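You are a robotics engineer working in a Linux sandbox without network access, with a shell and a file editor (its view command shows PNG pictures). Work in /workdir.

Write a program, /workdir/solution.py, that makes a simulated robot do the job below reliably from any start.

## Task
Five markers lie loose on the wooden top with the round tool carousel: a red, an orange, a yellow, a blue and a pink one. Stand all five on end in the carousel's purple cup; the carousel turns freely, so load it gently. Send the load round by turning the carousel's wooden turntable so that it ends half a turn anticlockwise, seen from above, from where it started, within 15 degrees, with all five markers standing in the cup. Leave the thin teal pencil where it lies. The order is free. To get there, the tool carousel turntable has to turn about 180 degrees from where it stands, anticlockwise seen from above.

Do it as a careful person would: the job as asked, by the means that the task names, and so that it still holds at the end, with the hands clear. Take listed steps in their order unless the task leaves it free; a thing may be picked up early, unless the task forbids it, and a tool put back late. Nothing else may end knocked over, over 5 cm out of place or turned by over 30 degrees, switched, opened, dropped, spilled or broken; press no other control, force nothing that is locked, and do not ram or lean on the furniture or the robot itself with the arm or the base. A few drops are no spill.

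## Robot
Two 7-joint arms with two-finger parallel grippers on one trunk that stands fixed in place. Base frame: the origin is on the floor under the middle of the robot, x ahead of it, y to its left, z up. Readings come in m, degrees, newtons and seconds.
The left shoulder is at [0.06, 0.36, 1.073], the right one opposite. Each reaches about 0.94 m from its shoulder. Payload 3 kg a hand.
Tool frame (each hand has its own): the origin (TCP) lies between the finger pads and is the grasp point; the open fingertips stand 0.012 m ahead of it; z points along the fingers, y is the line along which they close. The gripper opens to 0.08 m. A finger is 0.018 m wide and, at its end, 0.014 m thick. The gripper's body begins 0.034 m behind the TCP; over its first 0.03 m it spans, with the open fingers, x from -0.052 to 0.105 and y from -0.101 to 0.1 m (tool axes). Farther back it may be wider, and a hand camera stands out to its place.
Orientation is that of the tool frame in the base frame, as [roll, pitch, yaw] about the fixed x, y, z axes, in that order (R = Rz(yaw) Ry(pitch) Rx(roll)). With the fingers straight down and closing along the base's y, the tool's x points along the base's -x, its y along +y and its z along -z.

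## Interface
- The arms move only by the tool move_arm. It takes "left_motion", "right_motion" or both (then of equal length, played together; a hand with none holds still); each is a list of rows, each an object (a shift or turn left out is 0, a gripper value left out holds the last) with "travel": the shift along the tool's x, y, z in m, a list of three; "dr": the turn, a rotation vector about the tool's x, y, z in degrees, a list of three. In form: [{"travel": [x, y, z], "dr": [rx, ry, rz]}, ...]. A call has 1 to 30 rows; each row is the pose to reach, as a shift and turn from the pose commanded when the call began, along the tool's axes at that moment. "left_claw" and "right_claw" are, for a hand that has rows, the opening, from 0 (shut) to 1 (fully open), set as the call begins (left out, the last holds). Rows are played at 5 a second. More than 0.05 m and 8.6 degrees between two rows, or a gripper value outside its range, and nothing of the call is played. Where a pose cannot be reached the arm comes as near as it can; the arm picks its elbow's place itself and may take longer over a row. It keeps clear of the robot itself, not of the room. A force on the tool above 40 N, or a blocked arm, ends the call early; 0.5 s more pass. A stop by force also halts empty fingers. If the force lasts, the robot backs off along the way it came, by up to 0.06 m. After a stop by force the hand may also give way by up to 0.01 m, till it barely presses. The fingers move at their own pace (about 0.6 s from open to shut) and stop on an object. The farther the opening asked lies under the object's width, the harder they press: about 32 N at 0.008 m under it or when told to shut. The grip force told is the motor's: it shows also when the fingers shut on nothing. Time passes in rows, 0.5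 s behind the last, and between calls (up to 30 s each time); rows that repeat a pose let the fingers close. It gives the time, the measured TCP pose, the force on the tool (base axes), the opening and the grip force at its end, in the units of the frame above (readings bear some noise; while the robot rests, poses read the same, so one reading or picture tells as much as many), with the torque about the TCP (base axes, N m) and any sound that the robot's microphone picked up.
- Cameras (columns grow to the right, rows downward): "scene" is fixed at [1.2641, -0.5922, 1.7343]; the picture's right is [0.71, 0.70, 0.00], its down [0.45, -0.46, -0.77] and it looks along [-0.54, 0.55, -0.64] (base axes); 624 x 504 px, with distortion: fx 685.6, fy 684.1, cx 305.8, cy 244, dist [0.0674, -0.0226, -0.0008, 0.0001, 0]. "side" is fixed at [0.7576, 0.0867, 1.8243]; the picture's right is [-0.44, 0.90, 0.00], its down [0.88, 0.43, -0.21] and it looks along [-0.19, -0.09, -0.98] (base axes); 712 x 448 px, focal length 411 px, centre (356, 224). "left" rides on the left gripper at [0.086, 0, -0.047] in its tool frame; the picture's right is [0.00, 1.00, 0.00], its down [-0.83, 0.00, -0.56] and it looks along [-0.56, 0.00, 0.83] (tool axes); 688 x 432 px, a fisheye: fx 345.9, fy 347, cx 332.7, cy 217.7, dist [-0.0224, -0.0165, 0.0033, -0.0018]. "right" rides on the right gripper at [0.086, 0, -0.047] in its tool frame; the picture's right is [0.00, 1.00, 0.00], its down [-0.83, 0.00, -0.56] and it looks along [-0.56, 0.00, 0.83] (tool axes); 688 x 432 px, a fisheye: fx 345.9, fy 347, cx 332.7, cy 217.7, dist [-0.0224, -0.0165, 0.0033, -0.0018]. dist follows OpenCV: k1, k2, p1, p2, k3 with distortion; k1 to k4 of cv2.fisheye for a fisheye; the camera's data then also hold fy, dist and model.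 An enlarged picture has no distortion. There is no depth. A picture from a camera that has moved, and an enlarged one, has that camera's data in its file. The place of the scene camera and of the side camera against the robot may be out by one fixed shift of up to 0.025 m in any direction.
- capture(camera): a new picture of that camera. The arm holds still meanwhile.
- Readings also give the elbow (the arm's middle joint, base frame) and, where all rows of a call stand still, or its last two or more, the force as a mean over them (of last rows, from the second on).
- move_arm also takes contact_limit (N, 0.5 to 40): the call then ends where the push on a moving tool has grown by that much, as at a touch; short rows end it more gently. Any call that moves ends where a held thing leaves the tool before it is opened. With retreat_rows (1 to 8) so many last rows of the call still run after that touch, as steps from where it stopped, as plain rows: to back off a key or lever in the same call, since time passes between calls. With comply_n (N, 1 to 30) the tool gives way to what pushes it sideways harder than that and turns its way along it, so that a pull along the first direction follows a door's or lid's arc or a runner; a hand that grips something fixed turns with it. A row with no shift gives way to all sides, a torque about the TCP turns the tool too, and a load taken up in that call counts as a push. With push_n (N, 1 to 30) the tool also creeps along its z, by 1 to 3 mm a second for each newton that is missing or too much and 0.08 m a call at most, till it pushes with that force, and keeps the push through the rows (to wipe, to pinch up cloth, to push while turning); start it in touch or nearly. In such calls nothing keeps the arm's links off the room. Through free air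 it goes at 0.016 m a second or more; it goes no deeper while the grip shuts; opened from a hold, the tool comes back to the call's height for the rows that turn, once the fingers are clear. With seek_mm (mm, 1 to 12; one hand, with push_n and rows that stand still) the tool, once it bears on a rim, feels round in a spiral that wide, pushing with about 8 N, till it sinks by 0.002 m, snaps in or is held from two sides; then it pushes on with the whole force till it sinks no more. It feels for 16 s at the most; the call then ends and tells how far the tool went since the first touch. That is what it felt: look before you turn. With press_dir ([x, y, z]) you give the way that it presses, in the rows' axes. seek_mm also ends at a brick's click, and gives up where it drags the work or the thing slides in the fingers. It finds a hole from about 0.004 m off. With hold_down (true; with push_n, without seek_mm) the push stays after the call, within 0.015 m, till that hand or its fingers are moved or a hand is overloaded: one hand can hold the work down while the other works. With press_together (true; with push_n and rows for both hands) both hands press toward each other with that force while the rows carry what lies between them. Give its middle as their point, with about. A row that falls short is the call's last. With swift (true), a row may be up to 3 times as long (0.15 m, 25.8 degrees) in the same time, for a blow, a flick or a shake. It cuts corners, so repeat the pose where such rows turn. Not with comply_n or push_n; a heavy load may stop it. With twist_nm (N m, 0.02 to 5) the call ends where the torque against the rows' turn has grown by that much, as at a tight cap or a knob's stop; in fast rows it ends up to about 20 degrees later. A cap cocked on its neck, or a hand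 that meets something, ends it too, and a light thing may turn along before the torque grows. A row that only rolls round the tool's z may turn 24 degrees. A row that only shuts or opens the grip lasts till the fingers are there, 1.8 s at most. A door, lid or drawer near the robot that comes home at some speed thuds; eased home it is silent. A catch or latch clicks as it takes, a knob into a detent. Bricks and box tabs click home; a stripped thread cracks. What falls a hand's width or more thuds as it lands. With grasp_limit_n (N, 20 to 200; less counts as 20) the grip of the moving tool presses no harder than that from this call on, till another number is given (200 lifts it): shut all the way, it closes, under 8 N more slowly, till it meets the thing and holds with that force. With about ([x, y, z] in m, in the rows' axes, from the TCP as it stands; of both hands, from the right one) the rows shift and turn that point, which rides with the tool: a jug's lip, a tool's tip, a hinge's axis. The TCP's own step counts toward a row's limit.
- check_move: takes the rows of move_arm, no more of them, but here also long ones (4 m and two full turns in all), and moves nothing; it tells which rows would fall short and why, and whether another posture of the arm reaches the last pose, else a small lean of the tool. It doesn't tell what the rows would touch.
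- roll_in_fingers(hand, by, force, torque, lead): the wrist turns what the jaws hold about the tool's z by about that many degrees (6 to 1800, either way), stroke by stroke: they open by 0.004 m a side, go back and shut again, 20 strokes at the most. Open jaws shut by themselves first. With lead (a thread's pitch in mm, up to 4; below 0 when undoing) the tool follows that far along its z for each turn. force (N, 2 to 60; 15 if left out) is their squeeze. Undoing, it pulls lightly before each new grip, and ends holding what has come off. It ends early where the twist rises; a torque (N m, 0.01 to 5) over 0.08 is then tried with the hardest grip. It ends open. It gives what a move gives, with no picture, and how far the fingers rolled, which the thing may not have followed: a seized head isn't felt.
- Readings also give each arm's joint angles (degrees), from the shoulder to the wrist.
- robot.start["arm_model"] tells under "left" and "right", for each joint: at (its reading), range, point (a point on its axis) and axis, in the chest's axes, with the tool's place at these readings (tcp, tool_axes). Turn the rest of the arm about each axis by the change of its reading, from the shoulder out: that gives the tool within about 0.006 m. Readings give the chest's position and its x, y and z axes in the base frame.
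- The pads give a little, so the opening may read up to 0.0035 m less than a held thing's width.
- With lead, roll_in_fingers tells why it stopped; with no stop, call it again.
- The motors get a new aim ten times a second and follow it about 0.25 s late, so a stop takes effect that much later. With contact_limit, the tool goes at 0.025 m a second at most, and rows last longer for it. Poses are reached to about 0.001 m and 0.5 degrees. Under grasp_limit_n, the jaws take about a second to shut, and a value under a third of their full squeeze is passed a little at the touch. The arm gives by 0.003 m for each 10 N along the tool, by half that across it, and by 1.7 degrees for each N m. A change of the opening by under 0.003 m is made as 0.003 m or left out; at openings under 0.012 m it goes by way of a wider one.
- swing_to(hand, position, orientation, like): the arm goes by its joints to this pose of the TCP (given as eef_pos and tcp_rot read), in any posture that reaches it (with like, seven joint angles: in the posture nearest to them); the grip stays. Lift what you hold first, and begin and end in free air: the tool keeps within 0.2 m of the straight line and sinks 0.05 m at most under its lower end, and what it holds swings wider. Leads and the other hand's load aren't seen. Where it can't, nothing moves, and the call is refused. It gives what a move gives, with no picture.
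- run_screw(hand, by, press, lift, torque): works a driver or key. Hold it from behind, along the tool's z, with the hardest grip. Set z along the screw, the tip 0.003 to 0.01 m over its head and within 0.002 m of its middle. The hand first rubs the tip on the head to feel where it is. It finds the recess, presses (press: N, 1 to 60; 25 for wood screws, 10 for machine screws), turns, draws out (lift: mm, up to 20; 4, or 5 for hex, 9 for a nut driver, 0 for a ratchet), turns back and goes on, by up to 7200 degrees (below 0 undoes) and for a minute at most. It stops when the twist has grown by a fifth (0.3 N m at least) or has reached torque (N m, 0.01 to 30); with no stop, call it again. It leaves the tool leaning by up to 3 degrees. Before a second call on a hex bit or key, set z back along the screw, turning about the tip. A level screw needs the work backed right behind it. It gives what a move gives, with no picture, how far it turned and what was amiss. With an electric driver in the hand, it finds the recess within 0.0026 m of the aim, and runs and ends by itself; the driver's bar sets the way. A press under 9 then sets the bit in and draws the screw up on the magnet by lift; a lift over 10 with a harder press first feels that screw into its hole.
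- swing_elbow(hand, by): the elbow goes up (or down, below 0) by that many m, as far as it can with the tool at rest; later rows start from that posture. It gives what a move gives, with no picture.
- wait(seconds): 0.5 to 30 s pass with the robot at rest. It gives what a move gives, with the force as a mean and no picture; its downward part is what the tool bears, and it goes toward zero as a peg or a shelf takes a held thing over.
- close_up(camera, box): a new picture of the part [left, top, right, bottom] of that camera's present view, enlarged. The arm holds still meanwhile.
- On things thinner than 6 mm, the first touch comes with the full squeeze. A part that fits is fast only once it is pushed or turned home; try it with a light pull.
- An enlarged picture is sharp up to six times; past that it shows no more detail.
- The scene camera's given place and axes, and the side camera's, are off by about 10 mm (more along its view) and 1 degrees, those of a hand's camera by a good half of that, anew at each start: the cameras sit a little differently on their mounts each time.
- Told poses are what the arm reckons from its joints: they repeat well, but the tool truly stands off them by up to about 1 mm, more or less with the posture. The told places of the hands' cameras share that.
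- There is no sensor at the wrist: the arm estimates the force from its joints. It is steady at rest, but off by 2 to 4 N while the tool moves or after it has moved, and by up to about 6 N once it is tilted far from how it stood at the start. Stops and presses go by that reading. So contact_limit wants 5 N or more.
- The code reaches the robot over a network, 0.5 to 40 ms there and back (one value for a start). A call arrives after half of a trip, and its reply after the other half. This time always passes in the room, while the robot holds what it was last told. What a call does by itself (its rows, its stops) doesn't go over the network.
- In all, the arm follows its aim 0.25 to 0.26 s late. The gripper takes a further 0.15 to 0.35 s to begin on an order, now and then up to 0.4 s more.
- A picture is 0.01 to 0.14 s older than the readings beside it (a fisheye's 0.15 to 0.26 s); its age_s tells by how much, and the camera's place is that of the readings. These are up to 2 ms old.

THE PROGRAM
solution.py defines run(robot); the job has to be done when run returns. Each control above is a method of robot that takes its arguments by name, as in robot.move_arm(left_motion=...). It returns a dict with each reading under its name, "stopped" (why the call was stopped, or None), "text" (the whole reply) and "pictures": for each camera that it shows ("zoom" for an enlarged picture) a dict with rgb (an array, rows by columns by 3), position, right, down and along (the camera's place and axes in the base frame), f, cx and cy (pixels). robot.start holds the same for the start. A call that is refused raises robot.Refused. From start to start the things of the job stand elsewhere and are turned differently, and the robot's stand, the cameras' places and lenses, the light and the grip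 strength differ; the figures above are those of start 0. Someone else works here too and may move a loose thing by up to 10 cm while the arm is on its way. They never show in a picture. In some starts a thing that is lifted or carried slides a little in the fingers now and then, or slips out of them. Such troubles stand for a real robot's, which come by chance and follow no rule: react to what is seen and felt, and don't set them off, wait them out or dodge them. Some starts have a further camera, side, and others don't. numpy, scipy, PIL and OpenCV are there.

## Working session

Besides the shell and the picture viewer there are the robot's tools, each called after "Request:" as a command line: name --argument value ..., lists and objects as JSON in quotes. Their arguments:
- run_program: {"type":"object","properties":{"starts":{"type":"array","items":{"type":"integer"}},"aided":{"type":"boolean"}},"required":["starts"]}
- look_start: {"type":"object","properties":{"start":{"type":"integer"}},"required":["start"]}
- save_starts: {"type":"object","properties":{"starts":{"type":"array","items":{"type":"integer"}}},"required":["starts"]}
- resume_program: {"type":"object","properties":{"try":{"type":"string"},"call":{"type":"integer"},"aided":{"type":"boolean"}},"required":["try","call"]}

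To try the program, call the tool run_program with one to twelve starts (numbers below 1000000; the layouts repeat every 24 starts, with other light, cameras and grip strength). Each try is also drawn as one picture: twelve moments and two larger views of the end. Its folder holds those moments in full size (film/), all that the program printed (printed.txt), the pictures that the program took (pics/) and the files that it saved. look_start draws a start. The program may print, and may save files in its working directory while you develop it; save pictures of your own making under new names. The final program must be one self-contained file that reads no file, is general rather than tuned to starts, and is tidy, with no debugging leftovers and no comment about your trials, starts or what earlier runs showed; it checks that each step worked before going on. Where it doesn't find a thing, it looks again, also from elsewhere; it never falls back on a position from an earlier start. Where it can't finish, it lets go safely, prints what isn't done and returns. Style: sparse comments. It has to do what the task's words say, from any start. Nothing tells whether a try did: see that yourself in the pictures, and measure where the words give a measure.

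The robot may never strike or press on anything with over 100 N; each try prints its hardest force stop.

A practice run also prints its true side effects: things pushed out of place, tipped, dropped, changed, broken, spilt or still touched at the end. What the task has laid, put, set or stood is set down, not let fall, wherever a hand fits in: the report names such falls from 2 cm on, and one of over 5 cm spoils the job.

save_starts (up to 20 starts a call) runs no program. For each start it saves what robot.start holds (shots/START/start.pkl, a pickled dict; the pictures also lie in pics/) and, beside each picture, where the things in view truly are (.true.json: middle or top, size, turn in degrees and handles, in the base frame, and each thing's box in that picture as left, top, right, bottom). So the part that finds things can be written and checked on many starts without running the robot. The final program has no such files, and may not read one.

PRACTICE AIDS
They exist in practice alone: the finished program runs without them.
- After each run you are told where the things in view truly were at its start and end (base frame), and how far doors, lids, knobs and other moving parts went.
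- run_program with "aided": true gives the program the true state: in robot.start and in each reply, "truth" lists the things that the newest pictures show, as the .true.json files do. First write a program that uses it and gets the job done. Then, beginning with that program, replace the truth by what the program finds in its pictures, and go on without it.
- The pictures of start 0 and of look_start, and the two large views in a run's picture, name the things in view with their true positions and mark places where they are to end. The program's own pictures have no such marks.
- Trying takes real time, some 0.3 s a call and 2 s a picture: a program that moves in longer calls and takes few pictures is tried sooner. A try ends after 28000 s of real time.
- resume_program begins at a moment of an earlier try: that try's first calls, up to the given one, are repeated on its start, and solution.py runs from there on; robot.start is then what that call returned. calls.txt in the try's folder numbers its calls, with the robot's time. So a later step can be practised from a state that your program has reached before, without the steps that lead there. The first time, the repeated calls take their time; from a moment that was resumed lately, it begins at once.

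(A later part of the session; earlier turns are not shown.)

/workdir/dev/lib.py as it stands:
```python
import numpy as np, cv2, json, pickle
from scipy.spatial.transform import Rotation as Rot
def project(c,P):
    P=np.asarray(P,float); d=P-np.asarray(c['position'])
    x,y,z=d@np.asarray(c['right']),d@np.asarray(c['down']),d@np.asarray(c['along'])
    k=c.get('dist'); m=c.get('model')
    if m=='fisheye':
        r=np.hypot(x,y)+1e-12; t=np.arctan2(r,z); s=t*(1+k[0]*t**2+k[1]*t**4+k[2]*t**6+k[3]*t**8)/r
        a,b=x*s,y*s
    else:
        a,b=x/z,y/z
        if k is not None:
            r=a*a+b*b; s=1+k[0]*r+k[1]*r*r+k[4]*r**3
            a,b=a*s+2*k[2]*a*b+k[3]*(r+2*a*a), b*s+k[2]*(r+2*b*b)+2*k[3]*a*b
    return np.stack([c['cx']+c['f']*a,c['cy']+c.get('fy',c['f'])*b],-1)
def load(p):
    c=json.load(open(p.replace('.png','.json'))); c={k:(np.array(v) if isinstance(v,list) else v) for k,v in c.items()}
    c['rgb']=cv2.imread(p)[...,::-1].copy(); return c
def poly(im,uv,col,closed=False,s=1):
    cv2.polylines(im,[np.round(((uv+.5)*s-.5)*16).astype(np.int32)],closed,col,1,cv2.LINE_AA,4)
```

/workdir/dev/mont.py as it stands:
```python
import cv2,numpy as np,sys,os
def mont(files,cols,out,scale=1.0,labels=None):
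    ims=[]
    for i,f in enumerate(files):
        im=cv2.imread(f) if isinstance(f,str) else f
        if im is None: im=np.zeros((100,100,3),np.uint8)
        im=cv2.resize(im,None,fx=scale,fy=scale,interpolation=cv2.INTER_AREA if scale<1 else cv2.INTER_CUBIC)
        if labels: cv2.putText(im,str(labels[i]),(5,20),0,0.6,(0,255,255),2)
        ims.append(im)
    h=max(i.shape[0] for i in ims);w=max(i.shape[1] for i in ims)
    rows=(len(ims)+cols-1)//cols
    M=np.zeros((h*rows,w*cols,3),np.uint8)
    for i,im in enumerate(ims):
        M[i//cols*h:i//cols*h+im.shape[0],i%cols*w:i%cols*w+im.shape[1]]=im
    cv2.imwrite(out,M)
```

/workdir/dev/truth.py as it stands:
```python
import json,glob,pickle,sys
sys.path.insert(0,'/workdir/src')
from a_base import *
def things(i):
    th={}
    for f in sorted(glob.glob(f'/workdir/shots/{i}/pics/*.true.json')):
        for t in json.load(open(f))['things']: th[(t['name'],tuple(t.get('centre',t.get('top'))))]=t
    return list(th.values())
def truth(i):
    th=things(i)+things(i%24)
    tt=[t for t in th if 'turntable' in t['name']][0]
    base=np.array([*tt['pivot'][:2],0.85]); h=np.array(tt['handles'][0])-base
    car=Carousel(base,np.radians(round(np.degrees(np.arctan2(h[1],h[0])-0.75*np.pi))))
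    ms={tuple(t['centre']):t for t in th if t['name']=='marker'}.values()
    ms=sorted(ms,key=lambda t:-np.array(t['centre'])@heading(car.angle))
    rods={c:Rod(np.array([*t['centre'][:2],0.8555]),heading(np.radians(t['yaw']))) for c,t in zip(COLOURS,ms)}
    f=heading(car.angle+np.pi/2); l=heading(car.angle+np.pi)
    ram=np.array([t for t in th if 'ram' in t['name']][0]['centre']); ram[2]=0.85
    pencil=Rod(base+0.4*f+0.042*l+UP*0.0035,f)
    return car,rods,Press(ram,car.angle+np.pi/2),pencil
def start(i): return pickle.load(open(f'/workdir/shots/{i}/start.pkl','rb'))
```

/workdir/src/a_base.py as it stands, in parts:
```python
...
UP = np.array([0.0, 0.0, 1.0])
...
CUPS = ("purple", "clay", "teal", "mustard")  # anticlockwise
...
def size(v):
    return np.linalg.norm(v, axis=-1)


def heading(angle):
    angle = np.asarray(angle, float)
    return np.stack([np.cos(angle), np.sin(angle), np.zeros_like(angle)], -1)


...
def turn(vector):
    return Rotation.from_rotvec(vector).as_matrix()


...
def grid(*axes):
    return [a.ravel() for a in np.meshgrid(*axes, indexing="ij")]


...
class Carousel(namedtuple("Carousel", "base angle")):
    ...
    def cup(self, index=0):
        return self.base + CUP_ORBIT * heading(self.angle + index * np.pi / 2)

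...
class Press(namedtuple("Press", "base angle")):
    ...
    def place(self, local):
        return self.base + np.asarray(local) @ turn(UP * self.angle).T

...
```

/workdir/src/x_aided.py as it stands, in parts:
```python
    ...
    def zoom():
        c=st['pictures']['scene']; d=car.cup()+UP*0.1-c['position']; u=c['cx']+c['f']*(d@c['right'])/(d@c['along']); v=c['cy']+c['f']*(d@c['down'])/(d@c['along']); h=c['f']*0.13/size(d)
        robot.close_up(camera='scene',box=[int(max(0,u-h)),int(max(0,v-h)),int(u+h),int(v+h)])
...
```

```bash
cd /workdir/dev; grep -v '^   r t.*None' ../runs/006_start8/printed.txt | grep -v 'grip 0.0\|turn' | head -48 | cut -c1-200| sed 's/\[0.138, 0.013, 0.011\]//'; python3 -c "
from mont import *
import glob
r=sorted(glob.glob('../runs/006_start8/pics/*right.png'))[1:]; z=sorted(glob.glob('../runs/006_start8/pics/*zoom.png'))
f=[]
for k in (0,2,3,4): f+=[r[5*k],r[5*k+2],r[5*k+3],z[k]]
mont(f,4,'m0.png',0.65)
"
```

```text
   l t=2.3 stop=None err=[-0.8  0.2  0.4] F=[-0.8, 0.8, -0.5] w=0.0801
orange Rod(centre=array([3.12571682e-02, 1.64041841e-17, 4.51103641e-02]), axis=array([ 7.07106781e-01, -3.18927282e-17,  7.07106781e-01])) 0.07355892679320514 0.10504416266645308 plan [  0.  21. 101.
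   grip 0 -> 0.012 24.0 F=[1.8, 1.1, 0.3] None
      [  0.  20. 248.] 90.0 80 [1.029, 1.167] 
   expect [ -0.  21. 248.]
      [  0.  20. 101.] 90.0 80 [0.881, 1.02] 
      [-1. 23. 98.] 95.0 76 [0.88, 1.017] 
red Rod(centre=array([ 3.12571682e-02, -4.98277146e-18,  4.51103641e-02]), axis=array([7.07106781e-01, 4.46570089e-17, 7.07106781e-01])) 0.013702445535861902 0.41805810849450076 plan [-20.  -6. 101.] 
   grip 0 -> 0.0122 24.4 F=[0.3, -0.4, 1.8] None
      [-20.  -6. 249.] 174.0 81 [1.03, 1.168] 
      [-1. 23. 98.] 95.0 76 [0.88, 1.017] 
   expect [-21.  -6. 249.]
      [-20.  -6. 101.] 173.0 81 [0.881, 1.02] 
      [-1. 23. 98.] 95.0 76 [0.88, 1.017] 
      [-22.  -6.  99.] 173.0 79 [0.88, 1.018] 
      [-1. 23. 98.] 95.0 76 [0.88, 1.017] 
yellow Rod(centre=array([4.37412936e-02, 3.25801189e-19, 3.30980979e-02]), axis=array([ 8.91006524e-01, -4.91156053e-33,  4.53990500e-01])) 0.4023228927252661 0.6576472955120841 plan [ 21.   4. 101.] 
   grip 0 -> 0.012 24.0 F=[0.2, 0.2, 1.7] None
      [-22.  -6.  99.] 173.0 79 [0.88, 1.018] 
      [-1. 23. 98.] 95.0 76 [0.88, 1.017] 
      [ 21.   4. 248.] -117.0 81 [1.029, 1.168] 
   expect [ 21.   4. 249.]
      [-22.  -6.  99.] 173.0 79 [0.88, 1.018] 
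      [-1. 23. 98.] 95.0 76 [0.88, 1.017] 
      [ 20.   3. 101.] -117.0 81 [0.881, 1.02] 
      [-22.  -6.  99.] 173.0 79 [0.88, 1.018] 
      [-5. 22. 98.] 105.0 76 [0.88, 1.017] 
      [ 8. 10. 92.] -101.0 61 [0.879, 1.005] 
blue Rod(centre=array([-4.85702431e-02, -3.25801189e-19,  2.52638333e-02]), axis=array([-9.51056516e-01, -6.14403202e-33,  3.09016994e-01])) 0.607200456179984 1.0721970764918842 plan [ -9. -20. 101.] 
   grip 0 -> 0.012 24.4 F=[1.1, -0.1, 1.3] None
      [-22.  -6.  99.] 173.0 79 [0.88, 1.018] 
      [-5. 22. 98.] 105.0 76 [0.88, 1.017] 
      [ 8. 10. 92.] -101.0 61 [0.879, 1.005] 
      [-10. -20. 249.] 1.0 82 [1.03, 1.168] 
   expect [-10. -20. 249.]
      [-22.  -6.  99.] 173.0 79 [0.88, 1.018] 
      [-5. 22. 98.] 105.0 76 [0.88, 1.017] 
      [10. 16. 96.] -98.0 68 [0.88, 1.012] 
      [ -9. -21. 101.] 1.0 82 [0.881, 1.02] 
      [-12.  16.  97.] 101.0 76 [0.879, 1.014] 
      [-1. 23. 98.] 93.0 76 [0.88, 1.017] 
      [10. 16. 96.] -98.0 68 [0.88, 1.012] 
      [-16.   2.  93.] -43.0 60 [0.88, 1.006] 
pink Rod(centre=array([-5.20733190e-02,  6.61309272e-18,  1.64144773e-02]), axis=array([-9.87688341e-01, -8.68475020e-33,  1.56434465e-01])) 0.7985323910773876 2.173575140781562 plan [ 10. -18. 100.] 
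   grip 0 -> 0.012 24.2 F=[1.4, 0.1, 2.2] None
      [-12.  16.  97.] 101.0 76 [0.879, 1.014] 
      [-1. 23. 98.] 93.0 76 [0.88, 1.017] 
      [10. 16. 96.] -98.0 68 [0.88, 1.012] 
```

View /workdir/dev/m0.png

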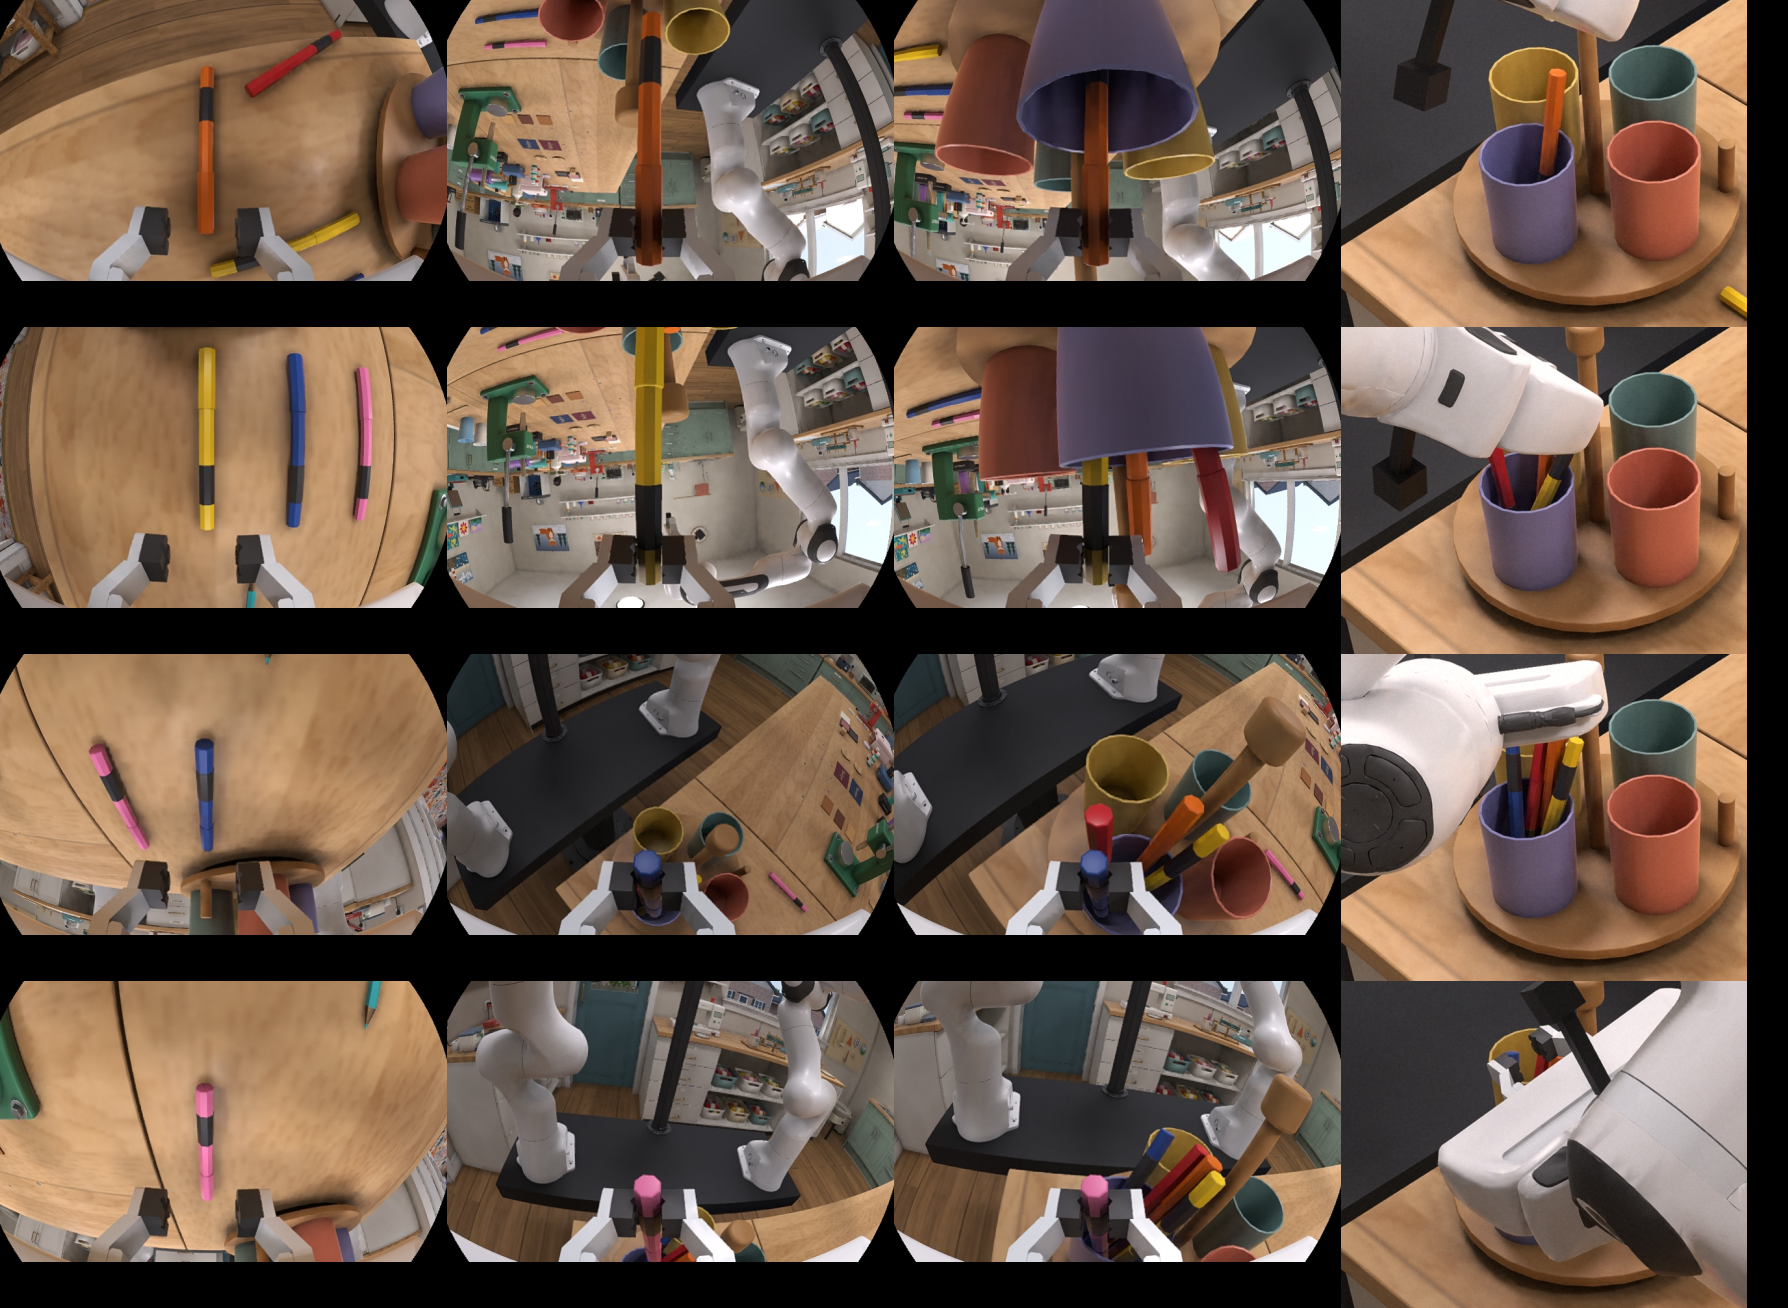

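```bash
cd /workdir/dev; cat > cols.py <<'E'
from truth import *
import lib
H={'red':(358,10,.7),'orange':(22,7,.72),'yellow':(49,9,.55),'blue':(225,14,.55),'pink':(330,20,.25),'pencil':(180,20,.35),'purple':(248,20,.2),'clay':(10,10,.4),'teal':(170,35,.12),'mustard':(45,7,.45),'press':(138,20,.3)}
data=[]
for i in range(40):
    st=start(i); car,rods,press,pencil=truth(i)
    for cam,c in st['pictures'].items():
        hsv=cv2.cvtColor(c['rgb'].astype(np.float32)/255,cv2.COLOR_RGB2HSV); h,w=hsv.shape[:2]
        P={k:r.centre+np.linspace(-.06,.06,30)[:,None]*r.axis for k,r in {**rods,'pencil':pencil}.items()}
        g=np.array([(x,y,0) for x in np.linspace(-.025,.025,6) for y in np.linspace(-.025,.025,6) if x*x+y*y<.026**2])
        for n,k in enumerate(CUPS): P[k]=np.vstack([car.cup(n)+g+UP*z for z in (.055,.105)])
        P['press']=press.place([(x,0,z) for x in (.07,.08,.09) for z in np.linspace(.03,.18,10)])
        U={k:lib.project(c,p) for k,p in P.items()}
        M={k:((abs((hsv[...,0]-a+180)%360-180)<b)&(hsv[...,1]>s)) for k,(a,b,s) in H.items()}
        sh=np.array(list(itertools.product(range(-30,31),repeat=2)))
        def look(k,sh):
            u=np.round(U[k][None]+sh[:,None]).astype(int); ok=(u[...,0]>=0)&(u[...,0]<w)&(u[...,1]>=0)&(u[...,1]<h)
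            u[~ok]=0; return u,ok
        def sc(k,sh):
            u,ok=look(k,sh); return (cv2.GaussianBlur(M[k].astype(np.float32),(0,0),1)[u[...,1],u[...,0]]*ok).mean(1)
        s0=sh[sum(sc(k,sh) for k in H).argmax()]
        wp=np.array([car.base+heading(car.angle+np.pi/2)*a+heading(car.angle+np.pi)*b for a in np.linspace(-.1,.4,25) for b in np.linspace(-.15,.25,20)])
        U['wood']=lib.project(c,wp); u,ok=look('wood',s0[None]); px=c['rgb'][u[0,ok[0],1],u[0,ok[0],0]]
        data.append((i,cam,'wood',px))
        for k in H:
            s2=s0+sh[abs(sh).max(1)<=4]; s=sc(k,s2)
            if s.max()<0.45: continue
            u,ok=look(k,s2[[s.argmax()]]); data.append((i,cam,k,c['rgb'][u[0,ok[0],1],u[0,ok[0],0]]))
pickle.dump(data,open('cols.pkl','wb'))
E
python3 cols.py; cat > colp.py <<'E'
import pickle,numpy as np,cv2
data=pickle.load(open('cols.pkl','rb'))
COL={'red':(0,0,255),'orange':(0,128,255),'yellow':(0,230,230),'blue':(255,60,0),'pink':(200,120,255),'pencil':(255,255,0),'purple':(200,80,140),'clay':(90,100,190),'teal':(120,130,60),'mustard':(30,130,150),'press':(0,200,0),'wood':(255,255,255)}
wood={(i,c):np.median(p,0) for i,c,k,p in data if k=='wood' and len(p)}
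W=np.array(list(wood.values())); print('wood',np.percentile(W,[0,10,50,90,100],axis=0), np.percentile(W[:,[0,2]]/W[:,1:2],[0,10,50,90,100],axis=0))
im=np.zeros((800,1700,3),np.uint8)
for i,c,k,p in data:
    if len(p)==0: continue
    for j in range(2):
        q=p.astype(float)+4
        if j: q=q/(wood[i,c]+4)*np.array([205,160,115])
        q=q[::4] if k=='wood' else q
        m=q.max(1); a=(q[:,0]-(q[:,1]+q[:,2])/2)/m; b=(q[:,1]-q[:,2])*.866/m
        x=(420+850*j+a*430).astype(int).clip(0,1699); y=(400-b*430).astype(int).clip(0,799); im[y,x]=COL[k]
cv2.imwrite('m0.png',im)
import collections; print(collections.Counter(k for i,c,k,p in data))
E
python3 colp.py
```

```text
wood [[134.   104.5   74.  ]
 [153.8  119.45  84.9 ]
 [177.5  139.5  101.5 ]
 [208.   163.6  122.1 ]
 [253.   211.   153.  ]] [[1.11445783 0.65384615]
 [1.2256396  0.68655452]
 [1.28249122 0.72974102]
 [1.34011029 0.77054852]
 [1.41726619 0.8258427 ]]
Counter({'wood': 160, 'pink': 159, 'yellow': 158, 'clay': 155, 'orange': 148, 'pencil': 137, 'purple': 129, 'blue': 124, 'teal': 118, 'red': 103, 'mustard': 90, 'press': 71})
```

View /workdir/dev/m0.png

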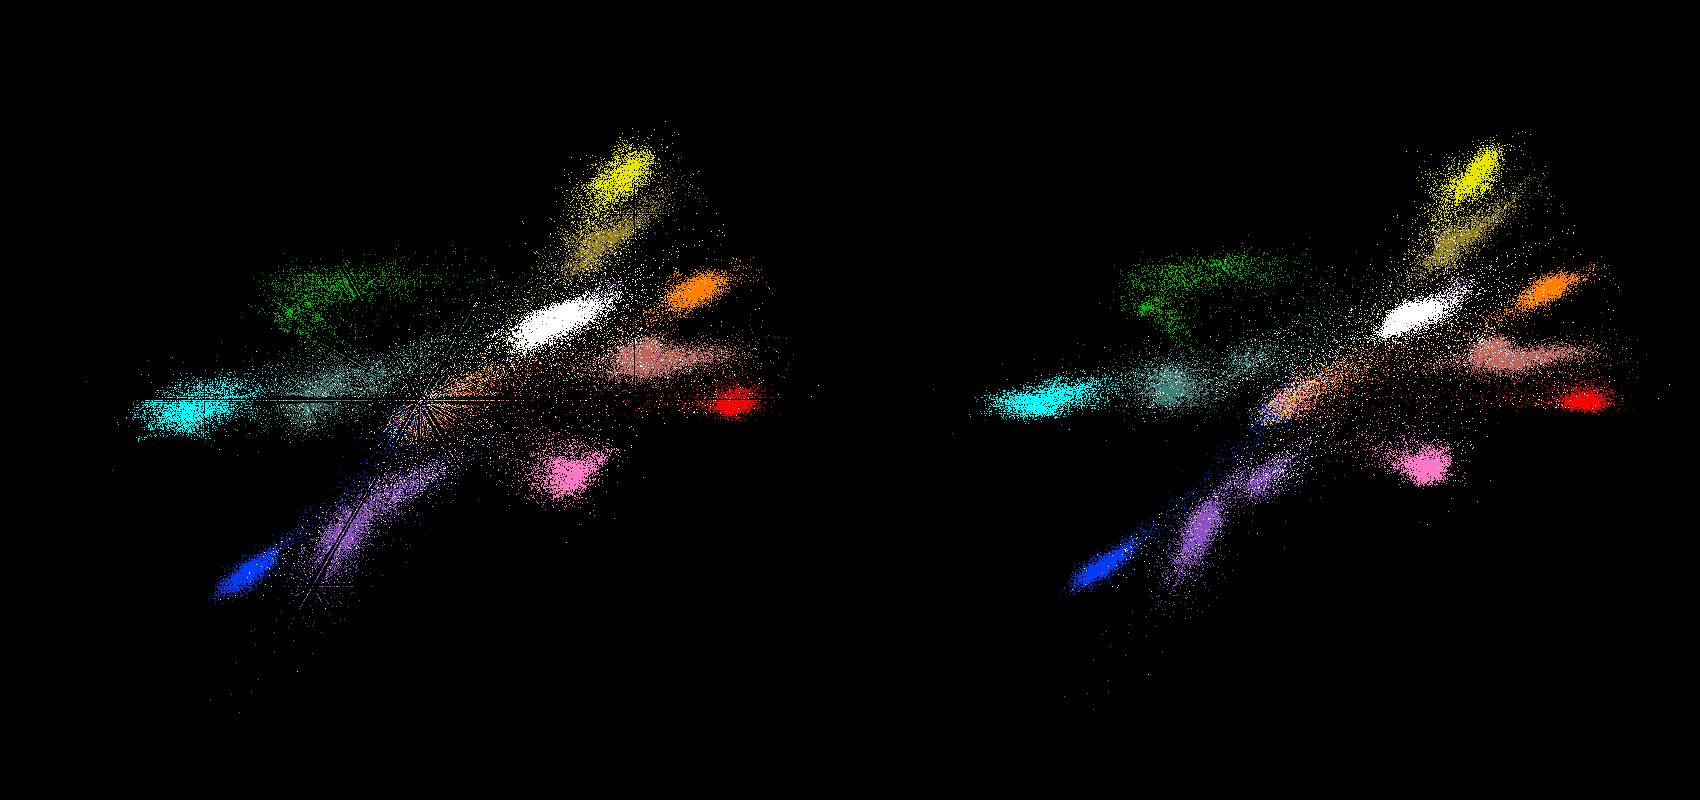

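```bash
cd /workdir; cat > src/b_view.py <<'E'
from a_base import *  # DEV


# Typical chroma of each material, lit and shaded, once the wooden top is balanced to WOOD.
WOOD = np.array([205.0, 160.0, 115.0])
CHROMA = {
    "red": [(0.72, 0.0), (0.58, -0.02)],
    "orange": [(0.63, 0.26), (0.72, 0.23)],
    "yellow": [(0.47, 0.53), (0.37, 0.46), (0.55, 0.53)],
    "blue": [(-0.39, -0.38), (-0.28, -0.26), (-0.40, -0.50)],
    "pink": [(0.36, -0.15), (0.26, -0.22), (0.44, -0.12)],
    "pencil": [(-0.53, 0.0), (-0.42, 0.04)],
    "purple": [(-0.15, -0.28), (0.0, -0.17), (-0.19, -0.42)],
    "clay": [(0.51, 0.10), (0.65, 0.11)],
    "teal": [(-0.23, 0.03), (-0.06, 0.09)],
    "mustard": [(0.40, 0.34), (0.50, 0.41)],
    "green": [(-0.16, 0.31), (-0.28, 0.22), (-0.03, 0.31)],
    "wood": [(0.32, 0.19), (0.43, 0.24), (0.51, 0.28)],
    "grey": [(0.04, 0.0), (0.18, 0.07), (-0.03, -0.04), (0.3, 0.06)],
}


def chroma(rgb):
    r, g, b = np.moveaxis(rgb + np.float32(5), -1, 0)
    return np.stack([r - (g + b) / 2, 0.866 * (g - b)], -1) / np.maximum(np.maximum(r, g), b)[..., None]


def colour_tables():
    """For each material, its likelihood over a 201 x 201 grid of chroma values."""
    cells = np.stack(grid(*[np.linspace(-1, 1, 201)] * 2), -1)
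    near = {name: np.exp(-np.min([size(cells - c) for c in centres], 0) ** 2 / 0.006)
            for name, centres in CHROMA.items()}
    total = sum(near.values()) + 1e-4
    tables = {name: (value / total).astype(np.float32) for name, value in near.items()}
    tables["backdrop"] = sum(tables[name] for name in (*CUPS, "wood"))
    return tables


TABLES = colour_tables()


class Camera:
    """What is learnt about one camera: its colour balance and the error of its mount."""

    def __init__(self, name, picture):
        self.name, self.on_hand = name, name in ("left", "right")
        self.error = np.zeros(6)
        self.doubt = np.array([0.004] * 3 + [0.008] * 3 if self.on_hand else [0.02] * 3 + [0.015] * 3)
        pixels = picture["rgb"][::3, ::3].reshape(-1, 3).astype(np.float32)
        wood = pixels[size(chroma(pixels) - chroma(WOOD)) < 0.13]
        self.gain = np.ones(3)
        if len(wood) > 500:
            gain = WOOD / np.median(wood[wood.sum(1) >= np.median(wood.sum(1))], 0)
            self.gain = gain / gain.mean()


class View:
    """One picture, with the geometry of its camera."""

    def __init__(self, camera, picture):
        self.camera, self.picture, self.maps = camera, picture, {}
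        self.rgb = cv2.GaussianBlur(picture["rgb"] * camera.gain.astype(np.float32), (0, 0), 0.7)
        cell = np.rint(chroma(self.rgb) * 100 + 100).astype(np.int32)
        self.cells = cell[..., 0] * 201 + cell[..., 1]
        self.axes = np.stack([picture[key] for key in ("right", "down", "along")], 1)

    @property
    def eye(self):
        return self.picture["position"] + self.axes @ self.camera.error[:3]

    def project(self, points, error=None):
        error = self.camera.error if error is None else error
        picture, axes = self.picture, self.axes @ turn(error[3:])
        x, y, z = np.moveaxis((points - (picture["position"] + self.axes @ error[:3])) @ axes, -1, 0)
        k = picture.get("dist", np.zeros(5))
        if picture.get("model") == "fisheye":
            r = np.sqrt(x * x + y * y) + 1e-9
            t = np.arctan2(r, z)
            t2 = t * t
            scale = t * (1 + t2 * (k[0] + t2 * (k[1] + t2 * (k[2] + t2 * k[3])))) / r
            x, y, seen = x * scale, y * scale, t < 1.02
        else:
            x, y, seen = x / np.maximum(z, 1e-3), y / np.maximum(z, 1e-3), z > 0.01
            r2 = x * x + y * y
            scale, seen = 1 + r2 * (k[0] + r2 * (k[1] + r2 * k[4])), seen & (r2 < 2)
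            x, y = (x * scale + 2 * k[2] * x * y + k[3] * (r2 + 2 * x * x),
                    y * scale + 2 * k[3] * x * y + k[2] * (r2 + 2 * y * y))
        pixels = np.stack([picture["cx"] + picture["f"] * x, picture["cy"] + picture.get("fy", picture["f"]) * y], -1)
        return np.where(seen[..., None], pixels, -1e4)

    def inside(self, pixels, margin=0):
        height, width = self.cells.shape
        u, v = pixels[..., 0], pixels[..., 1]
        return (u >= margin) & (v >= margin) & (u <= width - 1 - margin) & (v <= height - 1 - margin)

    def sample(self, material, pixels):
        """Likelihood of the material at the pixels; zero outside the picture."""
        if material not in self.maps:
            self.maps[material] = TABLES[material][self.cells]
        flat = pixels.reshape(-1, 2).astype(np.float32)
        padded = np.resize(flat, (len(flat) // 1024 + 1, 1024, 2))
        values = cv2.remap(self.maps[material], padded, None, cv2.INTER_LINEAR)
        return values.ravel()[:len(flat)].reshape(pixels.shape[:-1])
E
cd dev; cat > cls.py <<'E'
from truth import *
from b_view import *
import lib
from mont import mont
COL={'red':(0,0,255),'orange':(0,128,255),'yellow':(0,255,255),'blue':(255,60,0),'pink':(200,120,255),'pencil':(255,255,0),'purple':(110,40,70),'clay':(50,60,110),'teal':(80,90,40),'mustard':(20,90,100),'green':(0,200,0),'wood':(150,150,150),'grey':(0,0,0)}
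def paint(v):
    o=sum(TABLES[k][v.cells][...,None]*np.array(c,np.float32) for k,c in COL.items())
    return o.astype(np.uint8)
if __name__=='__main__':
    ims=[]
    d='../runs/006_start8/pics/'
    r=sorted(glob.glob(d+'*right.png')); z=sorted(glob.glob(d+'*zoom.png'))
    cr=Camera('right',lib.load(r[0])); cs=Camera('scene',lib.load(d+'000_scene.png')); print(cr.gain,cs.gain)
    vs=[View(cr,lib.load(r[k])) for k in (3,13,14,19,20)]+[View(cs,lib.load(z[2]))]
    for i,c in ((17,'scene'),(19,'scene'),(17,'left')):
        p=start(i)['pictures'][c]; vs.append(View(Camera(c,p),p))
    for v in vs: ims+=[v.picture['rgb'][:460,:,::-1].copy(),paint(v)[:460]]
    mont(ims,6,'m0.png',0.48)
E
python3 cls.py
```

```text
[0.99958695 1.00994018 0.99047287] [0.98045421 1.00530551 1.01424028]
```

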